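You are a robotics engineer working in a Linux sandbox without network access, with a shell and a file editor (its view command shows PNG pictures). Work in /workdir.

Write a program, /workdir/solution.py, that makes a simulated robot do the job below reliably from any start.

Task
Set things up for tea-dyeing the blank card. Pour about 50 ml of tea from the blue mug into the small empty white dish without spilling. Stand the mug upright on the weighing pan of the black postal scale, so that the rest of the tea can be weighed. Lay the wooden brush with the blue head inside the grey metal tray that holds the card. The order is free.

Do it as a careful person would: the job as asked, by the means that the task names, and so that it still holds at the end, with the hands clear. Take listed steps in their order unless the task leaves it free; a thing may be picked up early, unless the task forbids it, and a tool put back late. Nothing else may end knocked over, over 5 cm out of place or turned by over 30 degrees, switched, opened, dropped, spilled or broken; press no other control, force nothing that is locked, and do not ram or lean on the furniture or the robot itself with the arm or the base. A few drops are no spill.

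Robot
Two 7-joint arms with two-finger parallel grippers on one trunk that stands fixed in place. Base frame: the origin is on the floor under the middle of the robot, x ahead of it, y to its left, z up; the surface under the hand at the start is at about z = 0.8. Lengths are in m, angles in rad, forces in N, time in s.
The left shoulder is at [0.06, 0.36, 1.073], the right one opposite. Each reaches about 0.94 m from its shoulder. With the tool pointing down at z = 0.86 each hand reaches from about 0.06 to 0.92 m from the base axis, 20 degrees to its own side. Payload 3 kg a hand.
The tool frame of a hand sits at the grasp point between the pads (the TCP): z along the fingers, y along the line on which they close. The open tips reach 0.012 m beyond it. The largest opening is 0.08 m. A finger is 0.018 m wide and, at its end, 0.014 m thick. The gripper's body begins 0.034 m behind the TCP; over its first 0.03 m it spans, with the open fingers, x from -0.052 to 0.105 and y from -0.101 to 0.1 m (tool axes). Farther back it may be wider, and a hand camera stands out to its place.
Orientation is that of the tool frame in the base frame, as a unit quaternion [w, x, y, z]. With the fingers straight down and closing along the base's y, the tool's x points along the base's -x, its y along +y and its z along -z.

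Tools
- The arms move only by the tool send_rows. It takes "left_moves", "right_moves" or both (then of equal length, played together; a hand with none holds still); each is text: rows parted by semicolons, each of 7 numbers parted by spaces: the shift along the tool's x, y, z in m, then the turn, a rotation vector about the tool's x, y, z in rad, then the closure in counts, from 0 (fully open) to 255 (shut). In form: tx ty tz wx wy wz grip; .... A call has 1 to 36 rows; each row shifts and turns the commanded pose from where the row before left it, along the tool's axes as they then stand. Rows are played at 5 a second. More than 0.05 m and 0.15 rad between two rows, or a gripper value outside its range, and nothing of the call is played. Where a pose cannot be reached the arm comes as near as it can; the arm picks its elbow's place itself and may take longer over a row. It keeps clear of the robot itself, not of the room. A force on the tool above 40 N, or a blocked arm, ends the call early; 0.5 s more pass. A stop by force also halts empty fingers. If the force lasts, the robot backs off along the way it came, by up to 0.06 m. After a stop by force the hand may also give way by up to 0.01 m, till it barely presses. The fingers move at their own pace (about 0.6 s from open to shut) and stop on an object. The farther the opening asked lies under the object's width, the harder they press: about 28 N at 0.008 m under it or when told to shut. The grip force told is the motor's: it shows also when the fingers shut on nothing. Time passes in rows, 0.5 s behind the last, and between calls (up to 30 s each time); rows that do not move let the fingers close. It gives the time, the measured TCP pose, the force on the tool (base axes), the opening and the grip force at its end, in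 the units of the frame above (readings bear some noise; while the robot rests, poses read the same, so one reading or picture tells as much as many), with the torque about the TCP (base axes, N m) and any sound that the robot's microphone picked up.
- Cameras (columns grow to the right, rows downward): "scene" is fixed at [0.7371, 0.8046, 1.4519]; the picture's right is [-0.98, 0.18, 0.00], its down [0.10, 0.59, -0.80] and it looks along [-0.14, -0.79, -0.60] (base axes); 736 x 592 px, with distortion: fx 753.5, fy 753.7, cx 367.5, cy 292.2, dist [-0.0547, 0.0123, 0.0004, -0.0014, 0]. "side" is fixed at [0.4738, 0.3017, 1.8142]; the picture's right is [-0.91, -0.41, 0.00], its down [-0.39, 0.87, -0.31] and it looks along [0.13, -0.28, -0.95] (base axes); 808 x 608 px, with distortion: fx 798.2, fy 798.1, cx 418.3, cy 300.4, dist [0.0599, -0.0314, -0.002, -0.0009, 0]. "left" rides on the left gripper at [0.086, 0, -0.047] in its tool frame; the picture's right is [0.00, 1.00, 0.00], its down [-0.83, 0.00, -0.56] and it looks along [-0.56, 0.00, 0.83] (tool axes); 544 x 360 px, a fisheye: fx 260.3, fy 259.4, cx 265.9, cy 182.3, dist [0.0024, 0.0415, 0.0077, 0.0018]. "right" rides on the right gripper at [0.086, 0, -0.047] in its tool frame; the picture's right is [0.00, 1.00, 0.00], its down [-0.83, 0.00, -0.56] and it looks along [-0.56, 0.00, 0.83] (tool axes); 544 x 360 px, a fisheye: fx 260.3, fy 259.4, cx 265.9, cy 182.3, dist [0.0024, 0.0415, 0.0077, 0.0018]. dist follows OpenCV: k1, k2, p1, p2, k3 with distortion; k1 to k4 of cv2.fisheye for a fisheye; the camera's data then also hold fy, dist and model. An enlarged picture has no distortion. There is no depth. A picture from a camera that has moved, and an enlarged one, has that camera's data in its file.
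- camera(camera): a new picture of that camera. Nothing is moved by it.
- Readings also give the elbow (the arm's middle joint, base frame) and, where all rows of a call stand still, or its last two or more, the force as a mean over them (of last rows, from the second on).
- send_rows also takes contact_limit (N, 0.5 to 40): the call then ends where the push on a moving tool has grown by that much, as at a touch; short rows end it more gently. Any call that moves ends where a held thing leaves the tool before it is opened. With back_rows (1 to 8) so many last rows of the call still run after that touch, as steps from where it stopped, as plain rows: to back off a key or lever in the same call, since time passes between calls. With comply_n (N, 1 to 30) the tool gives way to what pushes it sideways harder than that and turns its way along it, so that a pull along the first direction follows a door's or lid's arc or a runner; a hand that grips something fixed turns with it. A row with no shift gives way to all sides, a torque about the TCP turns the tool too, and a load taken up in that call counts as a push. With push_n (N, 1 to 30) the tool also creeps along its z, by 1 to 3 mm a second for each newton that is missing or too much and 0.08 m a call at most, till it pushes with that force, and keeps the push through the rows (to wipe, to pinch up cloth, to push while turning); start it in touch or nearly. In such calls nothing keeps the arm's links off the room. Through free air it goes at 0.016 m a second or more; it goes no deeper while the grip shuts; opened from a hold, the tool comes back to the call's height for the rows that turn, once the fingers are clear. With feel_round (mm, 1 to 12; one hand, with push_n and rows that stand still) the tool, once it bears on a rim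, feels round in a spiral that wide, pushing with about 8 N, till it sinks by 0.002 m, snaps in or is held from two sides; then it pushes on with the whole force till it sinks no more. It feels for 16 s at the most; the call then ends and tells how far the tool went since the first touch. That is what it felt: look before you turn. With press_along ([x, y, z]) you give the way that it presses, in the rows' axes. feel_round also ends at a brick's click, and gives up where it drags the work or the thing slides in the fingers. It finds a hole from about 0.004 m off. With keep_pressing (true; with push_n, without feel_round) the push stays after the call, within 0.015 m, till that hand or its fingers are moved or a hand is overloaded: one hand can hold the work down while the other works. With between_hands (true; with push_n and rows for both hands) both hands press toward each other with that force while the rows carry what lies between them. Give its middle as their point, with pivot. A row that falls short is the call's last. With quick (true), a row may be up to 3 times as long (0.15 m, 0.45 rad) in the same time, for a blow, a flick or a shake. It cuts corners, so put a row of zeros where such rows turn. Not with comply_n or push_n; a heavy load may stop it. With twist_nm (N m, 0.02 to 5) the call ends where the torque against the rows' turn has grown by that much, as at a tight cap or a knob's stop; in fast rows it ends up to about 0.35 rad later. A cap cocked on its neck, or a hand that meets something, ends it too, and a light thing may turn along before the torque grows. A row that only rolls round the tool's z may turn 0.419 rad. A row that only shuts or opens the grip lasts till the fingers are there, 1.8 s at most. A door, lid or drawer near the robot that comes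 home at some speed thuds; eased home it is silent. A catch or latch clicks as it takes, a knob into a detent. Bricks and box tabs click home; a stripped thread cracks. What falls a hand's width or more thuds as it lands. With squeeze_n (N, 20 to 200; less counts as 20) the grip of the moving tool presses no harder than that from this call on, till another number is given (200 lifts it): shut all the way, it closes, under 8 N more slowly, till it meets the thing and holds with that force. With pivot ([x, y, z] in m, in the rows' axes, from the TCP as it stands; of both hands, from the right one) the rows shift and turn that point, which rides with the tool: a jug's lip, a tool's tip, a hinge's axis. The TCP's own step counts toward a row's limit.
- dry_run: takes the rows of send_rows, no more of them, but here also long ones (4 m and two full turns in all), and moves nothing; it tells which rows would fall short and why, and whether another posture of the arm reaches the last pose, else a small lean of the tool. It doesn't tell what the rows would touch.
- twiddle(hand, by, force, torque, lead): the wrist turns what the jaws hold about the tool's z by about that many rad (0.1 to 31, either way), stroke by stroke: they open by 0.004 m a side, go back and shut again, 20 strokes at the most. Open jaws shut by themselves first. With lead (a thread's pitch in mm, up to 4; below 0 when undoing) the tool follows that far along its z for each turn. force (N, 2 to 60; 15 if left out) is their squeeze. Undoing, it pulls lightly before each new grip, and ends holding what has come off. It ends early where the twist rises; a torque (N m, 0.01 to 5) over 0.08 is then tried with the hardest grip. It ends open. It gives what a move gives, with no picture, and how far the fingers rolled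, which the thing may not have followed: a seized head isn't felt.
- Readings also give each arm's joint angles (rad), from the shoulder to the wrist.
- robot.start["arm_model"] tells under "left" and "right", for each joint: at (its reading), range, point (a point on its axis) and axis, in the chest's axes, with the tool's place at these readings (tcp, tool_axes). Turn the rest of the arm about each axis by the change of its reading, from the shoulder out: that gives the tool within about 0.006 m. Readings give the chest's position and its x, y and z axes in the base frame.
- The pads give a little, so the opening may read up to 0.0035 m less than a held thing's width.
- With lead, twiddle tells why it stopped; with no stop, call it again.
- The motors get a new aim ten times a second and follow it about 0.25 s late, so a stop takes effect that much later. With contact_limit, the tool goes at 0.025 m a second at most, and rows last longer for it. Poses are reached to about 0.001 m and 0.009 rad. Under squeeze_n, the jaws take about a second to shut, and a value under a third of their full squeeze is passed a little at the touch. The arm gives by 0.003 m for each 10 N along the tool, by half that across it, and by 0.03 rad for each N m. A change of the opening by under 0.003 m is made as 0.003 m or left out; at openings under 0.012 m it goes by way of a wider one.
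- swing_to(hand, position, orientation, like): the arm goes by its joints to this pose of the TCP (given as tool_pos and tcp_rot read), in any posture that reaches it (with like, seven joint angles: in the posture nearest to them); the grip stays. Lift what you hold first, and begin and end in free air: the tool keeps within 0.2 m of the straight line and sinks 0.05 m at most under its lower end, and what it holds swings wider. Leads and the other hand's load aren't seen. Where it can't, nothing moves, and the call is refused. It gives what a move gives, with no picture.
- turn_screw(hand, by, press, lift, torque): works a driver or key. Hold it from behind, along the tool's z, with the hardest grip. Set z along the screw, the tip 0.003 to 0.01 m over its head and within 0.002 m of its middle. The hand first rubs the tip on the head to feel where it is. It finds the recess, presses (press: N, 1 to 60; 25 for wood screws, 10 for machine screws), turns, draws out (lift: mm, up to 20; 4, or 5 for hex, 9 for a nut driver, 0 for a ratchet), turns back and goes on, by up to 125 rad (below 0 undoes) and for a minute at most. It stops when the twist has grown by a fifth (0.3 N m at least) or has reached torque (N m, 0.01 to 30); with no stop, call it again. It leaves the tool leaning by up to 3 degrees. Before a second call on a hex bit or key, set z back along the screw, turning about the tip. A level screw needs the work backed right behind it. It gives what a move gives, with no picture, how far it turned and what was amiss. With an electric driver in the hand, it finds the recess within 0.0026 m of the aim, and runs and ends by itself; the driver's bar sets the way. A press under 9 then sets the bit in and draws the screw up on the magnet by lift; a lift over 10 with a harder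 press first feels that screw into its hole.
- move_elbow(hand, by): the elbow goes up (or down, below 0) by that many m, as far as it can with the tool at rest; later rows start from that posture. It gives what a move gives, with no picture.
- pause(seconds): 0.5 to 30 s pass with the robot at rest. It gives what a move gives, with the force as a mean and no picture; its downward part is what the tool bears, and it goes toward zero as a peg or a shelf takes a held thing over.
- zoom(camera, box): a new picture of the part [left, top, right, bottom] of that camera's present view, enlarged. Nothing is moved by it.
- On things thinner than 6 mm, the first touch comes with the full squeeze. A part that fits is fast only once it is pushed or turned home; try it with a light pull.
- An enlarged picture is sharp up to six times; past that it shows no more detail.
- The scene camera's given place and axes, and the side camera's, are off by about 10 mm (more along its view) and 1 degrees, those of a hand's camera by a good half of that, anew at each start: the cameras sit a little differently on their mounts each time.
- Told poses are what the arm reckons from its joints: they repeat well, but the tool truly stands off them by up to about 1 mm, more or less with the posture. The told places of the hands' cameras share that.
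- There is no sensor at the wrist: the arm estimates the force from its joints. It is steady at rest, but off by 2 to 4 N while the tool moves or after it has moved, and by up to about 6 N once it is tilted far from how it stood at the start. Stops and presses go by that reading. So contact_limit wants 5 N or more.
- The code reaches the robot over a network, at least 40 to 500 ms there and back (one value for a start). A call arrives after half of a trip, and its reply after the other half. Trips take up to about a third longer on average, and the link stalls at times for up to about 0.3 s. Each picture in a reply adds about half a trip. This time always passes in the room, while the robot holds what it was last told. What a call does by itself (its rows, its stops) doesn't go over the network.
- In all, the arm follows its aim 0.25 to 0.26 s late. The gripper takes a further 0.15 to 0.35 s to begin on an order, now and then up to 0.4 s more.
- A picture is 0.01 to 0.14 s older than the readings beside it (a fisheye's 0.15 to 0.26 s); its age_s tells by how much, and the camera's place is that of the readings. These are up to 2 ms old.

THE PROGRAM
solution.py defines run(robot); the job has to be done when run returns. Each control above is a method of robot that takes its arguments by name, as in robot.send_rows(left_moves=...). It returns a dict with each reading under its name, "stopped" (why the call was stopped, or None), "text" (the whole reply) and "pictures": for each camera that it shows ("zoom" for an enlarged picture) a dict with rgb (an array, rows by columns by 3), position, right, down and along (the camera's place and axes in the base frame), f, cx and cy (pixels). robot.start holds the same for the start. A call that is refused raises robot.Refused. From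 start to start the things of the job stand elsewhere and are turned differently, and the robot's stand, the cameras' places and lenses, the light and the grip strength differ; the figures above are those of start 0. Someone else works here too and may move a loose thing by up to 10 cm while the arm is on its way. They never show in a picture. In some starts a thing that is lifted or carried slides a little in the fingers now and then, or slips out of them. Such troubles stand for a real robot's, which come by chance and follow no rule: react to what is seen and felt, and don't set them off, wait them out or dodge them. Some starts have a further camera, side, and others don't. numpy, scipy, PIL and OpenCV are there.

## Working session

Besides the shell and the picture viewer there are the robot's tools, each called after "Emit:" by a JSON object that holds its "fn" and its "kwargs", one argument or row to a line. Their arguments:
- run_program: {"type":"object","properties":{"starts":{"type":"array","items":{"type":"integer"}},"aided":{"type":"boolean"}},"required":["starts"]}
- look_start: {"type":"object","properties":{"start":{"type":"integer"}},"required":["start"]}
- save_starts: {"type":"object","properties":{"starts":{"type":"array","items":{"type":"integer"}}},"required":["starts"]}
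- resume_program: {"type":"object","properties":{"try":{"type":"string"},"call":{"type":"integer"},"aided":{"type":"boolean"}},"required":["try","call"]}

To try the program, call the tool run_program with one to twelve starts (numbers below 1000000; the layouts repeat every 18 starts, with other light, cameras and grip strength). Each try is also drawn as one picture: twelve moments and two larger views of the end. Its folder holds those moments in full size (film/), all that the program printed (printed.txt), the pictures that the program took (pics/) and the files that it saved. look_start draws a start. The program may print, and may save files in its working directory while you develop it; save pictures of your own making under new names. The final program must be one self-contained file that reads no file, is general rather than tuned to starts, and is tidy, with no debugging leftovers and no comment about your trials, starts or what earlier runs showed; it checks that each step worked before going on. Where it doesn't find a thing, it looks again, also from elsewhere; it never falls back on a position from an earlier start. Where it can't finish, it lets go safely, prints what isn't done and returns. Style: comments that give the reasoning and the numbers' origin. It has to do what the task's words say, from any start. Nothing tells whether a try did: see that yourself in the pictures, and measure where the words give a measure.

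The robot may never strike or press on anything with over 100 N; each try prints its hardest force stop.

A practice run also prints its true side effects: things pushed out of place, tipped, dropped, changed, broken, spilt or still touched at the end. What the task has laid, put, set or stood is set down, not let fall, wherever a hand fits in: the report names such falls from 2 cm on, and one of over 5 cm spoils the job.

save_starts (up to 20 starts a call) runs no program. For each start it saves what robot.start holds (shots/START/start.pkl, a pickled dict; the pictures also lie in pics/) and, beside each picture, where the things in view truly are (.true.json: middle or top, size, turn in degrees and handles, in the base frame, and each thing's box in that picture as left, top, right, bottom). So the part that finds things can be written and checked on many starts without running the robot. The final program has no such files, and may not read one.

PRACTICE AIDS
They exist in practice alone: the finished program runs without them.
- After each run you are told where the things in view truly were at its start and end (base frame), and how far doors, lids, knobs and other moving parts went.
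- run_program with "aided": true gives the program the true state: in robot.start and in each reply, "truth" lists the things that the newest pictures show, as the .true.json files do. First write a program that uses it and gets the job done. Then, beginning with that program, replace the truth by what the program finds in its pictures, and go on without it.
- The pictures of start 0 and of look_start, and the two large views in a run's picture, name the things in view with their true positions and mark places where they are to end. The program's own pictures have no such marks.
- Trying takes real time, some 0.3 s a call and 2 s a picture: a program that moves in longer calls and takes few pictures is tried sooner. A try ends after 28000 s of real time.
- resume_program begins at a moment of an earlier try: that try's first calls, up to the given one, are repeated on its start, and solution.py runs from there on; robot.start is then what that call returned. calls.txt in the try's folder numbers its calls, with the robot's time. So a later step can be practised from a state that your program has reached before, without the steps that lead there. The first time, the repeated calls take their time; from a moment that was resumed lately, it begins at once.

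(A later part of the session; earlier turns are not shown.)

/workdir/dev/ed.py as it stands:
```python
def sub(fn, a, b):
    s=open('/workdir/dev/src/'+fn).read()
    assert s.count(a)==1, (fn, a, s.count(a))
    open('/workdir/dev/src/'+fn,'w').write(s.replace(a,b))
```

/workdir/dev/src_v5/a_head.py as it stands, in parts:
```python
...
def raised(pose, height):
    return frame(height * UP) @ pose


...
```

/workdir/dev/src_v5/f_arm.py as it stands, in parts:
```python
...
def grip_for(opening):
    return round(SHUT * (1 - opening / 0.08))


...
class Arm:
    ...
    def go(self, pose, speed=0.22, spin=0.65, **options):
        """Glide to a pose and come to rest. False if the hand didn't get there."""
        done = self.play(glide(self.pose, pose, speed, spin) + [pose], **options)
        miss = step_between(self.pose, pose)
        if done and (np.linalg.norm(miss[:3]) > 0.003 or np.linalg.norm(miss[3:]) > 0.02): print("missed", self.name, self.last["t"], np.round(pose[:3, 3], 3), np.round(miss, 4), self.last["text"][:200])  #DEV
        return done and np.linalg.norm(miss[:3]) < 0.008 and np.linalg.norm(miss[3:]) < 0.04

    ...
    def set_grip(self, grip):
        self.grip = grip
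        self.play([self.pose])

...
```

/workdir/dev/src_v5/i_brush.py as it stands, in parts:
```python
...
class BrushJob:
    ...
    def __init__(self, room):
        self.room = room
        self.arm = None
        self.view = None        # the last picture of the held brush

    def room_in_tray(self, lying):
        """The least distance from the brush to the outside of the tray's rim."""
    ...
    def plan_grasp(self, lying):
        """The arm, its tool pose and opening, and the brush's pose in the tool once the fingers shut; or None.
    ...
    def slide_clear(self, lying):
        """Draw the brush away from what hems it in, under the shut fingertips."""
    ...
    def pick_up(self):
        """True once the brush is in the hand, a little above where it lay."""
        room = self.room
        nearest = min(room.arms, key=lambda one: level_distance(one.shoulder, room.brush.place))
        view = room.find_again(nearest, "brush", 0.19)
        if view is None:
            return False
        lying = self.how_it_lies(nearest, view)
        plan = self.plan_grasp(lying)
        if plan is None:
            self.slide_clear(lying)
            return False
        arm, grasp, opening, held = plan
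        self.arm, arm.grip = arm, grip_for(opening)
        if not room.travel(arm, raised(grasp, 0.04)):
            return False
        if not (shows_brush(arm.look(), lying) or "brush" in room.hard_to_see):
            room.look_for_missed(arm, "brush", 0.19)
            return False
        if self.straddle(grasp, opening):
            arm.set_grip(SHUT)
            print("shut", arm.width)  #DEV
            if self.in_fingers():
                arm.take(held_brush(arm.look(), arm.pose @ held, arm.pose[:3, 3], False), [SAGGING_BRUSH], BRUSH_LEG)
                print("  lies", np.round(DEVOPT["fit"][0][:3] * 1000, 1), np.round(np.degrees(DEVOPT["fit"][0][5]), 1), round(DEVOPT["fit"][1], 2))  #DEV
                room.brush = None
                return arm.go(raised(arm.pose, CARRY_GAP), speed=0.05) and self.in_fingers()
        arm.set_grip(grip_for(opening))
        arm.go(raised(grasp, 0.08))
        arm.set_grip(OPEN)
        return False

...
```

```bash
cd /workdir/dev; cat src/d_find.py
```

```text
# ------------------------------------------------------------------ the things (sizes in m)

COUNTER_Z = 0.8
COUNTER_DEPTH = 0.45
MUG_HEIGHT, MUG_RADIUS, MUG_BODY, MUG_FOOT = 0.095, 0.040, 0.039, 0.037
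MUG_DEPTH, MUG_BORE = 0.0885, 0.0343
MUG_GLAZE = 0.0382          # radius at which the blue glaze meets the white on top of the rim
# The middle line of the handle: distance from the mug's axis, height over its foot.
MUG_HANDLE = np.array([(0.047, 0.081), (0.056, 0.081), (0.065, 0.074), (0.071, 0.060),
                       (0.069, 0.046), (0.060, 0.033), (0.049, 0.026)])
DISH_HEIGHT, DISH_RADIUS = 0.030, 0.042
DISH_RIDGE = 0.0412         # radius of the top of its rim
TIN_HEIGHT, TIN_RADIUS = 0.022, 0.035
SCALE_SIZE, SCALE_HEIGHT = (0.22, 0.17), 0.018
SCALE_DISPLAY, SCALE_PAN = -0.086, 0.018    # their middles along the scale's length
TRAY_SIZE, TRAY_HEIGHT = (0.24, 0.18), 0.014
BRUSH_LENGTH, BRUSH_WIDTH, BRUSH_HEAD, BRUSH_THICKNESS = 0.206, 0.036, 0.058, 0.008
# Along the brush from its middle: its ends, where the head begins, and half the handle's width.
BRUSH_TAIL, BRUSH_NECK, BRUSH_TIP = -BRUSH_LENGTH / 2, BRUSH_LENGTH / 2 - BRUSH_HEAD, BRUSH_LENGTH / 2
BRUSH_HANDLE = np.array([(-0.095, 0.0082), (-0.045, 0.0075), (-0.015, 0.0075), (0.005, 0.0085), (0.025, 0.0102),
                         (0.04, 0.0118)])


class Thing:
    """Where something stands: `place` (x, y, z), its `yaw`, and whatever else was measured.

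    To the hands it is a block: a rectangle of `size`, grown by `radius`, that ends at `top`.
    """

    def __init__(self, place, yaw=0.0, size=(0.0, 0.0), radius=0.0, top=None, **more):
        self.place, self.yaw = np.array(place, float), float(yaw)
        self.size, self.radius = np.array(size, float), radius
        self.top = self.place[2] if top is None else top
        self.__dict__.update(more)

    def pose(self):
        return level_pose(self.place, self.yaw)

    def local(self, points):
        """Points in the thing's own level axes."""
        return (np.asarray(points) - self.place) @ self.pose()[:3, :3]

    def beside(self, points):
        """How far points are outside the thing, seen from above."""
        local = np.abs(self.local(points))
        along, across = local[..., 0] - self.size[0] / 2, local[..., 1] - self.size[1] / 2
        return (np.hypot(np.maximum(along, 0), np.maximum(across, 0))
                + np.minimum(np.maximum(along, across), 0) - self.radius)

    def gaps(self, points):
        return np.maximum(self.beside(points), points[..., 2] - self.top)


class Survey:
    """Pictures laid over one another as a map of the counter, or of its part `around` a thing."""

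    def __init__(self, views, around=None, reach=0.28, cell=0.002):
        low, high = (0.30, -0.62), (1.04, 0.66)
        if around is not None:
            low, high = around.place - reach, around.place + reach
        self.xs, self.ys = (np.arange(low[k], high[k], cell) for k in (0, 1))
        self.cells = np.stack(np.meshgrid(self.xs, self.ys, [0.0], indexing="ij"), -1)[:, :, 0]
        self.views, self.cell = views, cell
        self.laid = {}

    def lay(self, images, height):
        """Each view's image at that height over the counter, and where the view has sight."""
        if height not in self.laid:
            points = self.cells + (COUNTER_Z + height) * UP
            self.laid[height] = ([view.pixels(points).astype(np.float32) for view in self.views],
                                 np.array([in_sight(view, points) for view in self.views]))
        pixels, seen = self.laid[height]
        return np.array([cv2.remap(image.astype(np.float32), at, None, cv2.INTER_LINEAR)
                         for image, at in zip(images, pixels)]), seen

    def colour(self, name, height):
        """The share of the views in which each cell has that colour."""
        maps, seen = self.lay([view.colours[name] for view in self.views], height)
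        return (maps * seen).sum(0) / np.maximum(seen.sum(0), 1)

    def edges(self, height):
        """Edge strength (0 to 1) with the doubled angle of its normal as two layers; sight as a third.

        Doubling makes it blind to which side is lighter, since glare turns the tray from dark to
        white; faint edges count almost as much as strong ones, since the dish is white on white.
        """
        # Enlarged pictures are finer than the map; smoothing them first takes out their grain.
        images = [view.brightness() if view.fisheye else cv2.GaussianBlur(view.brightness(), (0, 0), 1.5)
                  for view in self.views]
        maps, seen = self.lay(images, height)
        total = np.zeros(maps.shape[1:], complex)
        for image, mask in zip(maps, seen):
            slope = ndimage.gaussian_filter(image, 0.7, (1, 0)) + 1j * ndimage.gaussian_filter(image, 0.7, (0, 1))
            total += mask * slope ** 2 / (np.abs(slope) ** 2 + 0.02 ** 2)
        total /= np.maximum(seen.sum(0), 1)
        return [cv2.GaussianBlur(layer.astype(np.float32), (0, 0), 0.8)
                for layer in (total.real, total.imag, seen.any(0))]

    def match(self, edges, outline):
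        """For an outline centred on each cell: the share of it that lies along edges, and that is in sight."""
        points, outward = outline[0], outline[2]
        spots = np.rint(points[:, :2] / self.cell).astype(int)
        half = np.abs(spots).max()
        doubled = (outward[:, 0] + 1j * outward[:, 1]) ** 2
        sums = []
        for layer, weights in zip(edges, (doubled.real, doubled.imag, 1.0)):
            kernel = np.zeros((2 * half + 1,) * 2, np.float32)
            np.add.at(kernel, tuple((spots + half).T), weights / len(points))
            sums.append(cv2.filter2D(layer, -1, kernel, borderType=cv2.BORDER_CONSTANT))
        return sums[0] + sums[1], sums[2]

    def best(self, score, allowed, height):
        cell = np.unravel_index(np.where(allowed, score, -1).argmax(), score.shape)
        return self.cells[cell] + (COUNTER_Z + height) * UP, score[cell] if allowed[cell] else -1

    def best_rectangle(self, size, height, allowed, yaws=np.radians(np.arange(-90, 90, 4))):
        """The rectangle that best lies along the edges. Up to three fifths of it may be out of sight."""
        edges = self.edges(height)

        def best_at(yaw):
            found, seen = self.match(edges, rectangle_outline((0, 0, 0), yaw, size))
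            place, score = self.best(found / np.maximum(seen, 0.4), allowed, height)
            return Thing(place, yaw, size, score=score)

        rough = max(map(best_at, yaws), key=lambda one: one.score)
        return max(map(best_at, rough.yaw + np.radians([-2, -1, 0, 1, 2])), key=lambda one: one.score)

    def rings(self, radius, height, least=6):
        """For each cell, how well the worse half of a ring round it lies along the edges.

        A corner or a handle fits a part of a ring; only a round thing fits it on all sides.
        Of the ring's eight arcs, `least` should be in sight.
        """
        edges = self.edges(height)
        arcs = np.linspace(0, 2 * np.pi, 120, endpoint=False).reshape(8, -1)
        found, seen = np.stack([self.match(edges, circle_outline(np.zeros(3), radius, arc)) for arc in arcs], 1)
        scores = np.sort(np.where(seen > 0.6, found / np.maximum(seen, 0.6), 1.0), 0)
        half = ((seen > 0.6).sum(0) + 1) // 2
        return (scores * (np.arange(8)[:, None, None] < half)).sum(0) / np.maximum(half, least / 2)

    def off(self, things, margin):
        """The cells that are further than `margin` outside these things."""
        clear = np.ones(self.cells.shape[:2], bool)
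        for thing in things:
            if thing is not None:
                clear &= thing.beside(self.cells) > margin
        return clear

    def blobs(self, mask):
        """The connected patches of a mask as arrays of cells, largest first."""
        labels, count = ndimage.label(mask, np.ones((3, 3)))
        sizes = np.bincount(labels.ravel(), minlength=count + 1)[1:]
        return [self.cells[labels == label + 1] for label in np.argsort(-sizes)[:6]]


def rectangle_outline(place, yaw, size, gap=0.004):
    """A level rectangle's sides, short of the corners, which may be rounded."""
    rows = []
    for side in range(4):
        outward, along = heading(yaw + side * np.pi / 2), heading(yaw + (side + 1) * np.pi / 2)
        half = size[1 - side % 2] / 2 - 0.012
        rows += [(place + outward * size[side % 2] / 2 + along * at, along, outward)
                 for at in np.arange(-half, half, gap)]
    return tuple(np.stack(rows, 1))


def circle_outline(centre, radius, angles=np.linspace(0, 2 * np.pi, 120, endpoint=False)):
    return centre + radius * heading(angles), heading(angles + np.pi / 2), heading(angles)


def find_wall(survey):
    """The x of the wall, erring to the near side."""
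    middle = np.abs(survey.ys - 0.05) < 0.35
    lines = np.sqrt(np.clip(survey.edges(0.0)[0][:, middle].mean(1), 0, None))
    # Three long edges: the foot of the wall, and the counter's front 0.44 and 0.458 m before it.
    score = sum(np.interp(survey.xs - before, survey.xs, lines, left=0.0) for before in (0.0, 0.44, 0.458))
    return survey.xs[score.argmax()] - 0.006


def find_scale(survey, on_counter, before):
    """The scale, with its yaw pointing from the display to the pan; or None. `before` is its last sighting."""
    maps, seen = survey.lay([view.brightness() for view in survey.views], SCALE_HEIGHT)
    # Glare lies elsewhere in each view, so the darkest view tells the top's own shade.
    shade = np.array([image - np.percentile(image[mask & on_counter], 75) if (mask & on_counter).any() else image
                      for image, mask in zip(maps, seen)])
    shade = np.where(seen, shade, 0.0).min(0)
    dark = ndimage.uniform_filter((shade < -1.0).astype(float), round(0.14 / survey.cell)) * on_counter
    scale = survey.best_rectangle(SCALE_SIZE, SCALE_HEIGHT, dark > max(0.5, dark.max() - 0.2))
    if scale.score < 0.4:
        return None
    local = scale.local(survey.cells)
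    ends = [np.median(shade[(np.abs(local[..., 0] - side * SCALE_DISPLAY) < 0.010) & (np.abs(local[..., 1]) < 0.026)])
            for side in (1, -1)]
    # The display's end is the lighter one; as the mug may hide it, the last sighting counts too.
    if ends[1] > ends[0] + (0.5 * np.cos(scale.yaw - before.yaw) if before else 0.0):
        scale.yaw = wrap(scale.yaw + np.pi)
    return scale


def find_tray(survey, on_counter, scale):
    """The tray: a rectangle of its size that is not the scale; or None."""
    tray = survey.best_rectangle(TRAY_SIZE, TRAY_HEIGHT, on_counter & survey.off([scale], 0.06))
    return tray if tray.score > 0.3 else None


def find_rings(survey, allowed, radius, height):
    """Up to three places where a round thing of that size may stand, the likeliest first."""
    score, found = survey.rings(radius, height), []
    for _ in range(3):
        place, fit = survey.best(score, allowed & survey.off(found, 0.01), height)
        if fit > 0.15:
            found.append(Thing(place, radius=radius, score=fit))
    return found


def confirm_dish(view, near, within=0.015, least=6):
    """The dish, if a close or enlarged picture shows its rim `within` that far of there; else None."""
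    survey = Survey([view], near, within + 0.05, 0.001)
    close = level_distance(survey.cells, near.place) < within
    place, score = survey.best(survey.rings(DISH_RIDGE, DISH_HEIGHT, least), close, DISH_HEIGHT)
    print("dish", np.round(place, 4), round(float(score), 2), round(float(survey.rings(TIN_RADIUS, TIN_HEIGHT)[close].max()), 2), in_sight(view, circle_outline(place, DISH_RIDGE)[0]).mean().round(2))  #DEV
    # The paste tin is pale and round too, but a little smaller.
    if score < max(0.48, survey.rings(TIN_RADIUS, TIN_HEIGHT)[close].max() - 0.05):
        return None
    return Thing(place, radius=DISH_RADIUS, score=score)


def still_there(view, thing):
    """Whether a rectangular thing's edges lie within 0.016 m of where they were, and no better elsewhere."""
    survey, height = Survey([view], thing), thing.top - COUNTER_Z
    apart = level_distance(survey.cells, thing.place)
    here, elsewhere = (survey.best_rectangle(thing.size, height, apart < reach, thing.yaw + np.radians([-4, 0, 4]))
                       for reach in (0.016, 0.12))
    print("there", np.round(here.place - thing.place, 3), round(float(here.score), 2), np.round(elsewhere.place - thing.place, 3), round(float(elsewhere.score), 2))  #DEV
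    return here.score > max(0.4, elsewhere.score - 0.1)


def mug_votes(views, feet):
    """For each place that a mug's foot might have: the signs for it less those against, and their number."""
    votes, counts = 0, 0
    for view in views:
        sight = view.position - feet.mean(0)
        half = np.arccos(min(MUG_RADIUS / np.hypot(*sight[:2]), 0.7))
        front = heading(bearing(sight) + half * np.linspace(-0.8, 0.8, 7))
        flanks = heading(bearing(sight) + half * np.array([-1, 1]))
        # Blue on the wall that faces the camera; not blue beside it, before it, or in the opening.
        inside = [front * (MUG_BODY - 0.001) + height * UP for height in (0.014, 0.035, 0.060, 0.087)]
        outside = [flanks * (MUG_RADIUS + 0.006) + height * UP for height in (0.015, 0.04, 0.06, 0.08)]
        outside += [front * (MUG_RADIUS + 0.006), front * 0.030 + MUG_HEIGHT * UP]
        for offsets, sign in ((inside, 1), (outside, -1)):
            points = feet[:, None] + np.vstack(offsets)
            seen = in_sight(view, points)
            blue = sample(view.colours["blue"], view.pixels(points))
            votes, counts = votes + (sign * (2 * blue - 1) * seen).sum(1), counts + seen.sum(1)
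    return votes, counts


def find_mug(survey, on_counter, scale):
    """The mug: `place` is the middle of its rim and `yaw` points to its handle; or None."""
    steps = np.arange(-0.05, 0.0501, 0.0025)
    # From steeply above, the mug may show less blue than the brush's head.
    for blob in survey.blobs(on_counter & (survey.colour("blue", 0.045) > 0.6))[:2]:
        feet = blob.mean(0) + COUNTER_Z * UP + np.stack(np.meshgrid(steps, steps, [0.0]), -1).reshape(-1, 3)
        if scale is not None:
            feet[scale.beside(feet) < 0, 2] = scale.top
        votes, counts = mug_votes(survey.views, feet)
        best = votes.argmax()
        if DEVOPT.get("v"): print("mugvote", np.round(feet[best], 3), round(votes[best]), counts[best])  #DEV
        if votes[best] > max(25, 0.6 * counts[best]):
            return Thing(feet[best] + MUG_HEIGHT * UP, handle_yaw(survey.views, feet[best]), radius=MUG_RADIUS,
                         score=votes[best] / counts[best])
    return None


def handle_yaw(views, foot):
    """The direction in which a handle would explain the blue seen outside the mug's body."""
    yaws = np.radians(np.arange(0, 360, 4))
    arcs = foot + heading(yaws)[:, None] * MUG_HANDLE[:, :1] + MUG_HANDLE[:, 1:] * UP
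    body = np.vstack([circle_outline(foot + height * UP, MUG_RADIUS + 0.003)[0] for height in (0, MUG_HEIGHT)])
    votes = np.zeros(len(yaws))
    for view in views:
        pixels = view.pixels(arcs)
        telling = in_sight(view, arcs) & (sample(view.shadow([body]), pixels) < 0.5)
        votes += ((2 * sample(view.colours["blue"], pixels) - 1) * telling).sum(1)
    return wrap(yaws[ndimage.gaussian_filter1d(votes, 1.5, mode="wrap").argmax()])


def find_brush(survey, on_counter):
    """The brush: `place` is its middle and `yaw` points to its head; or None."""
    wood, blue = (survey.colour(name, BRUSH_THICKNESS * 0.75) for name in ("wood", "blue"))
    best = None
    for blob in survey.blobs(on_counter & (ndimage.gaussian_filter(wood, 0.8) > 0.4)):
        if len(blob) < 60:
            break
        axis = np.linalg.svd(blob - blob.mean(0), full_matrices=False)[2][0]
        for ahead in (axis, -axis):
            aside = np.cross(UP, ahead)
            middles = blob.mean(0) + np.arange(-0.06, 0.11, 0.001)[:, None] * ahead

            def share(layer, first, last, width):
                strip = (np.linspace(first, last, 12)[:, None, None] * ahead
                         + np.array([-width, 0, width])[:, None] * aside).reshape(-1, 3)
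                cells = ((middles[:, None] + strip)[..., :2] - survey.cells[0, 0, :2]) / survey.cell
                return sample(layer, cells[..., ::-1]).mean(1)

            # Wood from the tail to the neck and no further, then blue to the tip.
            tail, neck, tip = BRUSH_TAIL, BRUSH_NECK, BRUSH_TIP
            handle, head = share(wood, tail + 0.015, neck, 0.003), share(blue, neck, tip, 0.008)
            ends = (share(wood, neck - 0.01, neck, 0.003) - share(wood, neck, neck + 0.01, 0.003)
                    + share(wood, tail, tail + 0.02, 0.003) - share(wood, tail - 0.02, tail, 0.003))
            score = handle + 0.5 * head + 0.25 * ends
            at = score.argmax()
            if handle[at] > 0.45 and head[at] > 0.3 and (best is None or score[at] > best.score):
                best = Thing(middles[at] + (COUNTER_Z + BRUSH_THICKNESS) * UP, bearing(ahead),
                             (BRUSH_LENGTH, BRUSH_WIDTH), score=score[at])
    return best


def find_bystanders(survey, on_counter):
    """What else could be in the way of a hand or its load, by colour, as lists of upright cylinders."""
    found = {}
    # The spray bottle is 0.1 m wide and 0.225 m tall, the sponge 0.09 by 0.06 m and 0.032 m tall;
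    # the red things are the wax pellets in their tray, which is 0.09 by 0.07 m, and the tools for them.
    for colour, level, foot, radius, height, count in (("purple", 0.005, 0.065, 0.055, 0.23, 1),
                                                       ("green", 0.03, 0.13, 0.058, 0.033, 1),
                                                       ("red", 0.008, 0.13, 0.06, 0.013, 3)):
        # Grown by 0.01 m, so that labels and gaps don't split a patch.
        patches = ndimage.maximum_filter(survey.colour(colour, level) > 0.45, 11)
        for blob in survey.blobs(on_counter & patches)[:count]:
            if len(blob) * survey.cell ** 2 > 0.0015:
                # A tall thing is smeared over the map behind its foot.
                away = min((level_distance(blob, view.position) for view in survey.views), key=np.min)
                place = blob[away < away.min() + foot].mean(0) + COUNTER_Z * UP
                found.setdefault(colour, []).append(Thing(place, radius=radius, top=COUNTER_Z + height))
    return found
```

```bash
cd /workdir/dev; cat src/e_close.py; cat exp/droprim.py; cat dl.sh lg.sh sm.py
```

```text
# ------------------------------------------------------------------ measuring from close by

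# Standing, the mug can only be elsewhere on the top; held, it can only sink and tilt between the pads.
STANDING_SPREAD = (0.006, 0.006, 0.001, 0.004, 0.004)
HELD_SPREAD = (0.0006, 0.0015, 0.006, 0.1, 0.04)


def held_volume(tilt):
    """The ml that the mug holds when tilted so far: its bore below the level of the lip."""
    across = np.linspace(-MUG_BORE, MUG_BORE, 200)
    depth = np.clip(MUG_DEPTH - np.multiply.outer(np.tan(tilt), MUG_BORE - across), 0, None)
    return 1e6 * (2 * np.sqrt(MUG_BORE ** 2 - across ** 2) * depth).sum(-1) * (across[1] - across[0])


def tilt_holding(volume):
    tilts = np.radians(np.arange(89.0, -0.1, -0.25))
    return np.interp(volume, held_volume(tilts), tilts)


def fit_rim(view, mug):
    """The middle of a standing mug's rim, from the line where its blue glaze ends; or None."""
    reach = view.focal[0] / np.linalg.norm(mug.place - view.position) * 0.001
    centre, on_edge = fit_outline(view, view.blueness(), lambda at: circle_outline(at, MUG_GLAZE), mug.place,
                                  [0.01, 0.01, 0.004], np.ceil(reach * np.array([8, 4, 1.5, 0.6])), 1.5)
    print("rim", np.round(centre, 4), round(on_edge.mean(), 2))  #DEV
    return centre if on_edge.mean() > 0.45 and abs(centre[2] - mug.place[2]) < 0.006 else None


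def tea_depth(view, rim):
    """How far under the rim the tea stands: where the white far wall turns dark; or None."""
    far = bearing(rim - view.position) + np.radians(np.arange(-40, 41, 4))
    depths = np.arange(0.005, MUG_DEPTH, 0.00025)
    points = rim + MUG_BORE * heading(far) - depths[:, None, None] * UP
    sight = points - view.position
    opening = view.position + sight * (rim[2] - view.position[2]) / sight[..., 2:]
    inside = level_distance(opening, rim) < MUG_BORE - 0.001
    shade = np.log(sample(cv2.GaussianBlur(view.rgb[..., 1:].mean(-1), (0, 0), 1.0), view.pixels(points)) + 6.0)
    drop = -ndimage.gaussian_filter1d(shade, 3, axis=0, order=1, mode="nearest") * inside
    # The tea may still be rocking a little, so the line may lie aslant.
    aside = np.sin(far - far.mean())
    rows = np.arange(len(depths))[:, None]
    lines = [ndimage.map_coordinates(drop, np.broadcast_arrays(rows + slant * aside, np.arange(len(far))), order=1).mean(1)
             for slant in np.arange(-12, 13, 2)]
    strength = np.max(lines, 0)
    print("level", round(depths[strength.argmax()], 4), round(strength.max(), 3))  #DEV
    return depths[strength.argmax()] if strength.max() > 0.02 else None


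def brush_in_space(views, sightings):
    """The brush's pose, from where it seems to lie on the counter in two views from side by side."""
    rays = np.array([unit(brush.place - view.position) for view, brush in zip(views, sightings)])
    across = np.eye(3) - rays[:, :, None] * rays[:, None]
    middle = np.linalg.solve(across.sum(0), sum(part @ view.position for part, view in zip(across, views)))
    # Each view gives a plane that the handle lies in.
    axis = np.cross(*(np.cross(ray, heading(brush.yaw)) for ray, brush in zip(rays, sightings)))
    axis = unit(axis * (axis @ heading(sightings[0].yaw)))
    # It can't be under the counter, nor, propped on anything low, steeper than 0.3 rad.
    middle[2] = max(middle[2], COUNTER_Z + BRUSH_THICKNESS)
    steepest = min((middle[2] - COUNTER_Z - BRUSH_THICKNESS) / BRUSH_TIP, 0.3)
    return level_pose(middle, bearing(axis)) @ frame(np.zeros(3), turn([0.0, -np.clip(axis[2], -steepest, steepest), 0.0]))


def shows_brush(view, pose):
    """Whether a close view shows the brush in that pose: wood all along its handle, blue at its head."""
    for colour, first, last, least in (("wood", BRUSH_TAIL + 0.015, BRUSH_NECK - 0.005, 0.8),
                                       ("blue", BRUSH_NECK + 0.005, BRUSH_TIP - 0.005, 0.4)):
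        strip = placed(pose, np.linspace([(first, aside, 0.0) for aside in (-0.006, 0.0, 0.006)],
                                         [(last, aside, 0.0) for aside in (-0.006, 0.0, 0.006)], 24))
        seen = in_sight(view, strip[:, 1])
        found = sample(view.colours[colour], view.pixels(strip)).max(1)
        print("shows", colour, seen.sum(), round(float(found[seen].mean()), 2) if seen.any() else None)  #DEV
        if seen.sum() > 8 and found[seen].mean() < least:
            return False
    return True


def mug_outline(view, pose, handle, tcp):
    """The edge of the mug's blue body in a view, in the mug's own frame: both flanks, the foot, the rim.

    What is near the handle or the fingers is left out.
    """
    eye, tcp = placed(np.linalg.inv(pose), [view.position, tcp])
    facing, half = bearing(eye), np.arccos(min(MUG_BODY / np.hypot(*eye[:2]), 1.0))
    rows = [(MUG_BODY * heading(angle) - depth * UP, UP, heading(angle))
            for angle in (facing - half, facing + half) for depth in np.linspace(0.012, 0.084, 9)]
    for angle in facing + half * np.linspace(-0.8, 0.8, 21):
        outward, along = heading(angle), heading(angle + np.pi / 2)
        rows += [(MUG_FOOT * outward - (MUG_HEIGHT - 0.003) * UP, along, -UP),
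                 (MUG_GLAZE * outward, along, UP)]
    outline = np.stack(rows, 1)
    points = outline[0]
    arc = heading(handle) * MUG_HANDLE[:, :1] + (MUG_HANDLE[:, 1:] - MUG_HEIGHT) * UP
    apart = np.linalg.norm(unit(points - eye)[:, None] - unit(arc - eye), axis=-1) * np.linalg.norm(arc - eye, axis=-1)
    return outline[:, (apart.min(1) > 0.010) & (np.linalg.norm(points - tcp, axis=1) > 0.017)]


def placed_outline(pose, outline):
    return placed(pose, outline[0]), *(outline[1:] @ pose[:3, :3].T)


def shifted(pose, tcp, change):
    """A pose shifted along its x, y and z, and turned at the TCP about its x, y and, if given, z."""
    pivot = placed(np.linalg.inv(pose), tcp)
    rotvec = change[..., 3:] @ np.eye(change.shape[-1] - 3, 3)
    return pose @ frame(pivot, turn(rotvec)) @ frame(change[..., :3] - pivot)


def best_shifted(view, image, outline, last, tcp, tries, spread, width):
    """The pose near the `last` one in which an outline best lies along steps down in an image.

    `tries` lists the values to try for each number of a change. A step of 1 within `width` pixels
    to either side counts in full.
    """
    normals = width * outline_in_picture(view, placed_outline(last, outline))[1]
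    changes = np.stack(np.meshgrid(*tries), -1).reshape(-1, len(tries))
    poses = shifted(last, tcp, changes)
    pixels = view.pixels(placed(poses, outline[0]))
    steps = np.clip(sample(image, pixels - normals) - sample(image, pixels + normals), -1, 1)
    # A part may be outside the picture; where it would be inside and no edge shows, that counts against.
    fit = ((steps - 0.5) * view.shows(pixels, width + 2)).mean(1)
    best = (fit - 0.01 * np.linalg.norm(changes / spread, axis=1)).argmax()
    DEVOPT["fit"] = (changes[best], fit[best])  #DEV
    return poses[best]


def slid_mug(view, last, handle, tcp):
    """Roughly how a held mug hangs now: since its last pose it may have sunk, swung and drooped."""
    tries = (0.0, 0.0, np.arange(0.002, -0.025, -0.002), np.radians(np.arange(-16, 17, 2)),
             np.radians(np.arange(-4, 21, 2)))
    return best_shifted(view, view.blueness() / 15, mug_outline(view, last, handle, tcp), last, tcp, tries, HELD_SPREAD, 4)


def brush_outline():
    """The edges of the brush in its own frame; outward is where the picture turns from brown toward blue."""
    x, y = np.eye(3)[:2]
    rows = [((BRUSH_TAIL + 0.008) * x + 0.008 * heading(angle) - 0.001 * UP, heading(angle + np.pi / 2), heading(angle))
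            for angle in np.radians(np.arange(120, 241, 15))]
    for side in (1, -1):
        rows += [((at, side * np.interp(at, *BRUSH_HANDLE.T), -0.001), x, side * y) for at in np.arange(-0.09, 0.041, 0.01)]
        rows += [((at, side * BRUSH_WIDTH / 2, 0.001), x, -side * y) for at in np.linspace(BRUSH_NECK + 0.005, 0.09, 4)]
    for aside in np.linspace(-0.009, 0.009, 6):
        rows += [((BRUSH_NECK, aside, 0.0), y, x), ((BRUSH_TIP, 1.6 * aside, -0.002), y, -x)]
    return np.stack(rows, 1)


def held_brush(view, last, tcp, lifted):
    """The pose of the brush between the pads. Lying, it can be further along or askew; lifted, it can sink and tip."""
    red, _, blue = np.moveaxis(np.log(view.balanced + 8.0), -1, 0)
    if lifted:
        tries = (np.linspace(-0.002, 0.002, 3), 0.0, np.linspace(-0.006, 0.006, 9),
                 0.0, np.radians(np.arange(-24, 25)), np.radians(np.arange(-3, 4)))
    else:
        tries = (np.linspace(-0.012, 0.012, 25), np.linspace(-0.002, 0.002, 9), 0.0,
                 0.0, 0.0, np.radians(np.arange(-12, 12.1, 0.5)))
    return best_shifted(view, (red - blue) / 0.6, brush_outline(), last, tcp, tries, (0.005, 0.002, 0.005, 1, 0.15, 0.1), 2.5)


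def fit_mug(view, guess, handle, tcp, spread):
    """The pose of a mug right before the hand, and the share of its outline that was found.

    A mug's pose has its origin in the middle of the rim and z up its axis; `handle` is the
    handle's direction in it. `spread` is how far it may be off the guess, as for shifted().
    """
    outline = mug_outline(view, guess, handle, tcp)
    outline = outline[:, view.shows(view.pixels(placed(guess, outline[0])), 6)]
    reaches = (20, 9, 4, 2) if spread is STANDING_SPREAD else (7, 4, 2)
    change, on_edge = fit_outline(view, view.blueness(), lambda by: placed_outline(shifted(guess, tcp, by), outline),
                                  np.zeros(5), spread, reaches, 2.0, -1)
    print("mugfit", np.round(change[:3] * 1000, 1), np.round(np.degrees(change[3:]), 1), len(on_edge), round(on_edge.mean(), 2))  #DEV
    return shifted(guess, tcp, change), on_edge.mean()


_run = run
def run(robot):
    key = tuple(np.round(robot.start["left_tool_pos"], 4))
    thr = THR.get(key, 0.0)
    print("THR", thr)
    hold = BrushJob.holding
    state = {"dropped": False}
    def holding(self):
        arm = self.arm
        if not state["dropped"]:
            b = self.room.tray.beside(arm.load_pose()[:3, 3])
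            if b < thr:
                state["dropped"] = True
                print("DROP", round(b, 3))
                arm.set_grip(grip_for(0.04)); arm.set_grip(SHUT)
                globals()["BRUSH_LEG"] = 0.06
        return hold(self)
    BrushJob.holding = holding
    hil = BrushJob.how_it_lies
    def how(self, arm, view):
        r = hil(self, arm, view)
        if state["dropped"] and DEVOPT.get("truth"):
            for t in robot.camera(camera=arm.name).get("truth", []):
                if "brush" in t.get("name", ""): print("TRUE", {k: v for k, v in t.items() if k != "box"})
        return r
    BrushJob.how_it_lies = how
    globals()["BRUSH_LEG"] = 0.018
    _run(robot)
THR = {(0.4804, 0.1953, 1.1557): 0.05, (0.5634, 0.1819, 1.0781): 0.03, (0.5282, 0.2735, 1.1609): 0.015, (0.4681, 0.2583, 1.1239): 0.005, (0.4599, 0.301, 1.0614): -0.005, (0.5269, 0.2824, 1.159): -0.02, (0.4749, 0.3037, 1.0895): -0.035, (0.5412, 0.3266, 1.0952): 0.02, (0.5763, 0.2251, 1.1509): -0.01, (0.6043, 0.3359, 1.1583): 0.0}
#!/bin/bash
# dl.sh RUN : brush logs after the drop
for d in /workdir/runs/$1_*; do echo == $d; sed -n '/DROP/,$p' $d/log.txt | grep -v "^leg\|^stopped\|hangs\|^wall\|^again tray\|^left_\|^there" | sed 's/array//' | cut -c1-${3:-130} | head -${2:-24}; done
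#!/bin/bash
# lg.sh RUN [pattern-to-drop]
for d in /workdir/runs/$1*; do echo "== $d"; grep -v "^mugfit\|^rim\|^level${2:+\\|$2}" $d/log.txt | cut -c1-${W:-150}; done
import sys,glob,re
for d in sorted(glob.glob('/workdir/runs/%03d_*'%int(sys.argv[1])),key=lambda d:int(d.split('start')[-1])):
    L=open(d+'/log.txt').read().splitlines(); o=[]; last=None
    for l in L:
        w=l.split()
        if not w: continue
        if w[0]=='wall': o.append('S'+''.join('-'+n[0] for n in ('scale','tray','dish','mug','brush') if n+' None' in l))
        elif w[0]=='dish': o.append('d%s/%s'%(w[-3][1:],w[-1]))
        elif w[0]=='pinched': o.append('P'+arm); last=None
        elif w[0]=='pinch': arm=w[1][0]
        elif w[0]=='grasp': g='G%s(%s)'%(w[1][0],w[2])
        elif w[0]=='shut': o.append(g+w[1][3:])
        elif w[0]=='held':
            z=float(re.findall(r'\[([^\]]*)\]',l)[0].split()[2])
            if last is None or abs(z-last)>1.5: o.append('z%.0f'%z)
            last=z
        elif w[0]=='pour': o.append('POUR')
        elif w[0]=='volume': o.append('v%s/%s'%(w[1],w[3]))
        elif w[0]=='there': o.append('t'+re.findall(r'\] ([-\d.]+)',l)[0])
        elif w[0]=='again': o.append('a'+w[1][0]+('!' if 'None' in l else ''))
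        elif w[0]=='shows': o.append(w[1][0]+w[2]+':'+w[3])
        elif w[0]=='laid': o.append('laid'+w[-1])
        elif w[0] in('missed','detour','dry','Not','About','slide','Trouble:'): o.append(w[0].upper())
        elif w[0]=='stopped': o.append('x')
        elif w[0]=='leg': o.append('.')
    print(d.split('start')[-1],' '.join(o).replace('. .','..').replace('. .','..'))
```

```bash
cd /workdir/dev; sed -n '/DROP/,$p' /workdir/runs/037_start4/log.txt | grep -v "^leg\|hangs\|^wall\|^again tray\|^left_\|^there" | sed 's/array//' | cut -c1-260 | head -60; ls /workdir/runs/037_start4
```

```text
DROP 0.016
lay [ 0.6625 -0.1973  0.85  ] 0.0 [0.3, 0.4, 0.1]
laid [ 0.6693 -0.1956  0.808 ] -100 -0.0536
again brush (([ 0.669 , -0.1964,  0.808 ]), -103, 1.89)
space [ 0.665  -0.1965  0.8138] -107 ends [ 0. 11.]
TRUE {'name': 'paste brush', 'centre': [0.664, -0.195, 0.815], 'size': [0.206, 0.036, 0.011], 'yaw': -106.0, 'tilt': 9, 'foot_top_z': [0.797, 0.833], 'handles': [[0.675, -0.158, 0.811]]}
grasp right 4.14 [ 0.685 -0.129  0.817] yaw -86 pitch 0.45 0.05 along -0.07
shows wood 23 1.0
shows blue 0 None
stopped right 77.1 stopped in row 4 (right hand): the force on the tool changed by as much as was asked; the commanded pose now lies on the row's line, as far along as t [ 0.6863 -0.1293  0.8279] [2.2, 1.6, 1.8]
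touch [ 0.     -0.0004  0.0113] 0.006 [0.8, -1.0, 0.9]
detour [0.016 0.021 0.02  0.024]
laid [ 0.6688 -0.1936  0.808 ] -101 -0.0556
again brush (([ 0.6687, -0.1957,  0.808 ]), -103, 1.88)
space [ 0.6664 -0.1948  0.8118] -107 ends [0. 8.]
TRUE {'name': 'paste brush', 'centre': [0.664, -0.193, 0.815], 'size': [0.206, 0.036, 0.011], 'yaw': -107.0, 'tilt': 9, 'foot_top_z': [0.797, 0.833], 'handles': [[0.675, -0.157, 0.811]]}
grasp right 3.45 [ 0.687 -0.128  0.816] yaw -87 pitch 0.43 0.05 along -0.07
shows wood 22 1.0
shows blue 0 None
stopped right 111.5 stopped in row 3 (right hand): the force on the tool changed by as much as was asked; the commanded pose now lies on the row's line, as far along as t [ 0.6867 -0.1274  0.8285] [1.3, -0.7, 1.9]
touch [-0.0002  0.0002  0.0123] 0.006 [1.3, -0.7, 1.9]
detour [0.015 0.019 0.019 0.023]
laid [ 0.6693 -0.1936  0.808 ] -100 -0.0557
again brush (([ 0.669 , -0.1947,  0.808 ]), -103, 1.88)
space [ 0.6657 -0.1946  0.8129] -107 ends [ 0. 10.]
TRUE {'name': 'paste brush', 'centre': [0.664, -0.193, 0.815], 'size': [0.206, 0.036, 0.011], 'yaw': -107.0, 'tilt': 9, 'foot_top_z': [0.797, 0.833], 'handles': [[0.675, -0.157, 0.811]]}
grasp right 3.61 [ 0.687 -0.128  0.817] yaw -87 pitch 0.44 0.05 along -0.07
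shows wood 22 1.0
shows blue 0 None
stopped right 143.4 stopped in row 3 (right hand): the force on the tool changed by as much as was asked; the commanded pose now lies on the row's line, as far along as t [ 0.687  -0.1275  0.8283] [1.1, -2.0, 2.4]
touch [0.0005 0.0001 0.0117] 0.006 [1.1, -2.0, 2.4]
detour [0.015 0.02  0.019 0.023]
laid [ 0.6692 -0.1935  0.808 ] -100 -0.0557
again brush (([ 0.6693, -0.1949,  0.808 ]), -103, 1.88)
space [ 0.6658 -0.1947  0.8132] -108 ends [ 0. 10.]
TRUE {'name': 'paste brush', 'centre': [0.664, -0.193, 0.815], 'size': [0.206, 0.036, 0.011], 'yaw': -107.0, 'tilt': 9, 'foot_top_z': [0.797, 0.833], 'handles': [[0.675, -0.157, 0.811]]}
grasp right 3.71 [ 0.687 -0.128  0.817] yaw -87 pitch 0.45 0.05 along -0.07
shows wood 22 1.0
shows blue 0 None
missed right 173.6 [ 0.687 -0.128  0.825] [ 0.0013 -0.0001  0.0028 -0.0013  0.0016  0.0059] t: 173.6
stopped right 175.3 stopped in row 4 (right hand): the force on the tool changed by as much as was asked; the commanded pose now lies on the row's line, as far along as t [ 0.6875 -0.1274  0.8278] [1.4, -2.1, 1.1]
touch [-0.0003  0.0004  0.0116] 0.006 [2.4, -1.2, 0.0]
detour [0.014 0.021 0.019 0.022]
laid [ 0.6693 -0.1924  0.808 ] -101 -0.056
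again brush (([ 0.6694, -0.1937,  0.808 ]), -103, 1.89)
space [ 0.6665 -0.1939  0.8121] -107 ends [0. 8.]
TRUE {'name': 'paste brush', 'centre': [0.664, -0.193, 0.815], 'size': [0.206, 0.036, 0.011], 'yaw': -107.0, 'tilt': 9, 'foot_top_z': [0.797, 0.833], 'handles': [[0.675, -0.156, 0.811]]}
grasp right 3.35 [ 0.687 -0.127  0.816] yaw -87 pitch 0.44 0.05 along -0.07
shows wood 23 1.0
shows blue 0 None
stopped right 207.3 stopped in row 3 (right hand): the force on the tool changed by as much as was asked; the commanded pose now lies on the row's line, as far along as t [ 0.6872 -0.1271  0.8283] [-0.2, -1.5, 1.0]
touch [ 0.0003 -0.0004  0.012 ] 0.006 [-0.2, -1.5, 1.0]
detour [0.015 0.02  0.019 0.023]
laid [ 0.669  -0.1924  0.808 ] -101 -0.0558
again brush (([ 0.6689, -0.1939,  0.808 ]), -103, 1.89)
space [ 0.6651 -0.1939  0.8135] -107 ends [ 0. 11.]
TRUE {'name': 'paste brush', 'centre': [0.664, -0.193, 0.815], 'size': [0.206, 0.036, 0.011], 'yaw': -107.0, 'tilt': 9, 'foot_top_z': [0.797, 0.833], 'handles': [[0.675, -0.156, 0.811]]}
grasp right 3.63 [ 0.686 -0.127  0.817] yaw -87 pitch 0.45 0.05 along -0.07
shows wood 23 1.0
shows blue 0 None
calls.txt
film
film.png
log.txt
pics
printed.txt
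rec01_shows_brush.pkl
rec02_held_brush.pkl
rec03_held_brush.pkl
rec04_held_brush.pkl
rec05_shows_brush.pkl
rec06_shows_brush.pkl
rec07_shows_brush.pkl
rec08_shows_brush.pkl
rec09_shows_brush.pkl
rec10_shows_brush.pkl
rec11_shows_brush.pkl
rec12_shows_brush.pkl
rec13_shows_brush.pkl
rec14_shows_brush.pkl
rec15_shows_brush.pkl
rec16_shows_brush.pkl
rec17_shows_brush.pkl
rec18_shows_brush.pkl
rec19_shows_brush.pkl
rec20_shows_brush.pkl
rec21_shows_brush.pkl
rec22_shows_brush.pkl
rec23_shows_brush.pkl
rec24_shows_brush.pkl
rec25_shows_brush.pkl
rec26_shows_brush.pkl
rec27_shows_brush.pkl
solution.py
```

View /workdir/runs/037_start4/film.png

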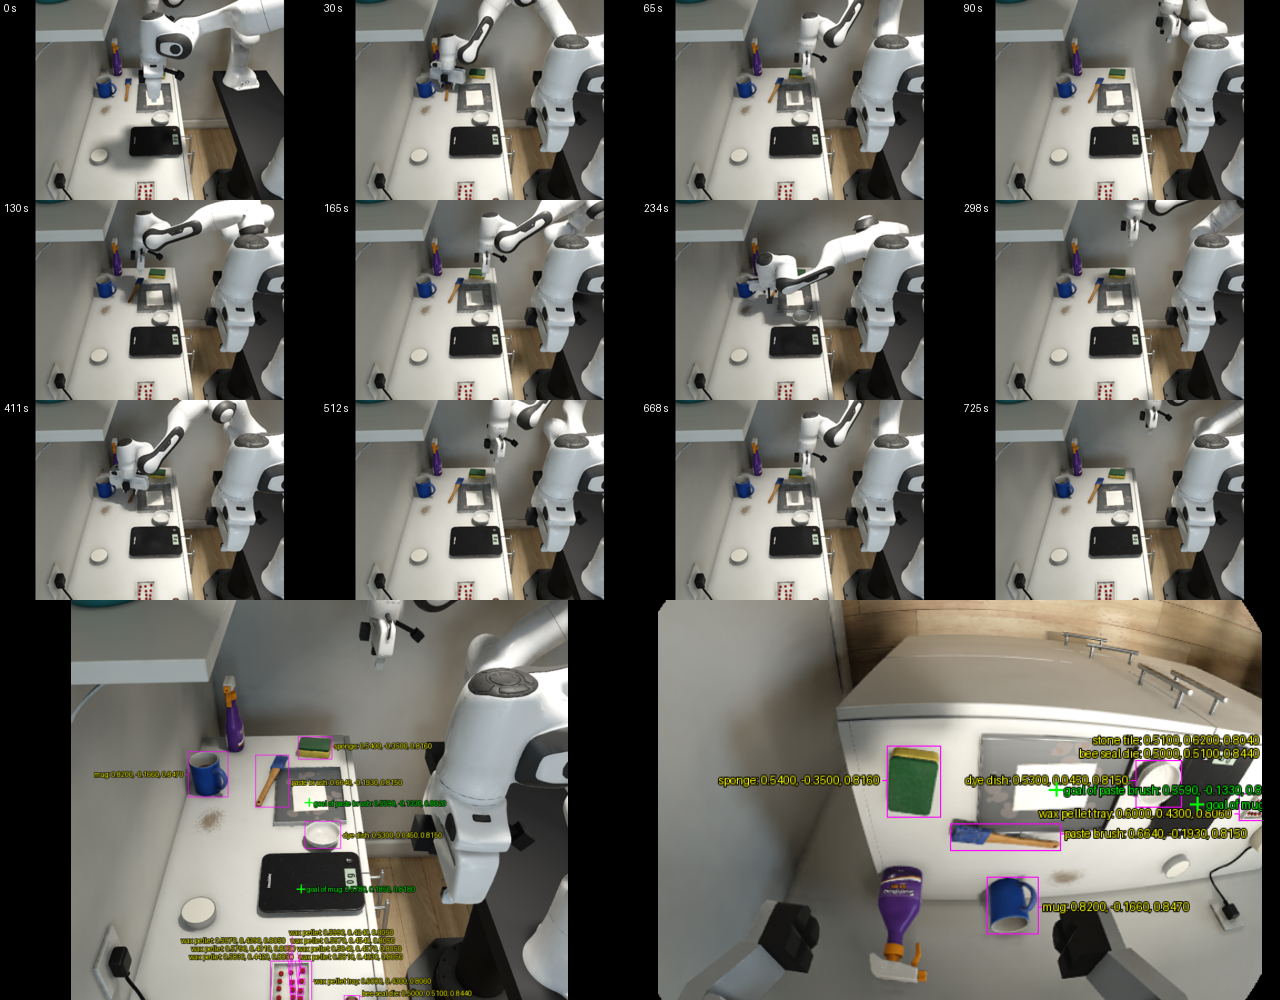

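```bash
cd /workdir/dev
python3 - <<'E'
from ed import sub
sub('i_brush.py','''        self.view = None        # the last picture of the held brush
''','''        self.view = None        # the last picture of the held brush
        self.fumbles = 0        # grasps that have failed since the brush was last held or slid
''')
sub('i_brush.py','''        plan = self.plan_grasp(lying)
        if plan is None:
            self.slide_clear(lying)
''','''        # A grasp that has failed twice won't work a third time where the brush lies now.
        plan = self.plan_grasp(lying) if self.fumbles < 2 else None
        if plan is None:
            self.fumbles = 0
            self.slide_clear(lying)
''')
sub('i_brush.py','''                room.brush = None
                return''','''                room.brush, self.fumbles = None, 0
                return''')
sub('i_brush.py','''        arm.set_grip(grip_for(opening))
        arm.go(raised(grasp, 0.08))
''','''        self.fumbles += 1
        arm.set_grip(grip_for(opening))
        arm.go(raised(grasp, 0.08))
''')
E
cat ed.py; ./x.sh droprim "DEVOPT.update(skip='TeaJob')"
```

```text
def sub(fn, a, b):
    s=open('/workdir/dev/src/'+fn).read()
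    assert s.count(a)==1, (fn, a, s.count(a))
    open('/workdir/dev/src/'+fn,'w').write(s.replace(a,b))
```

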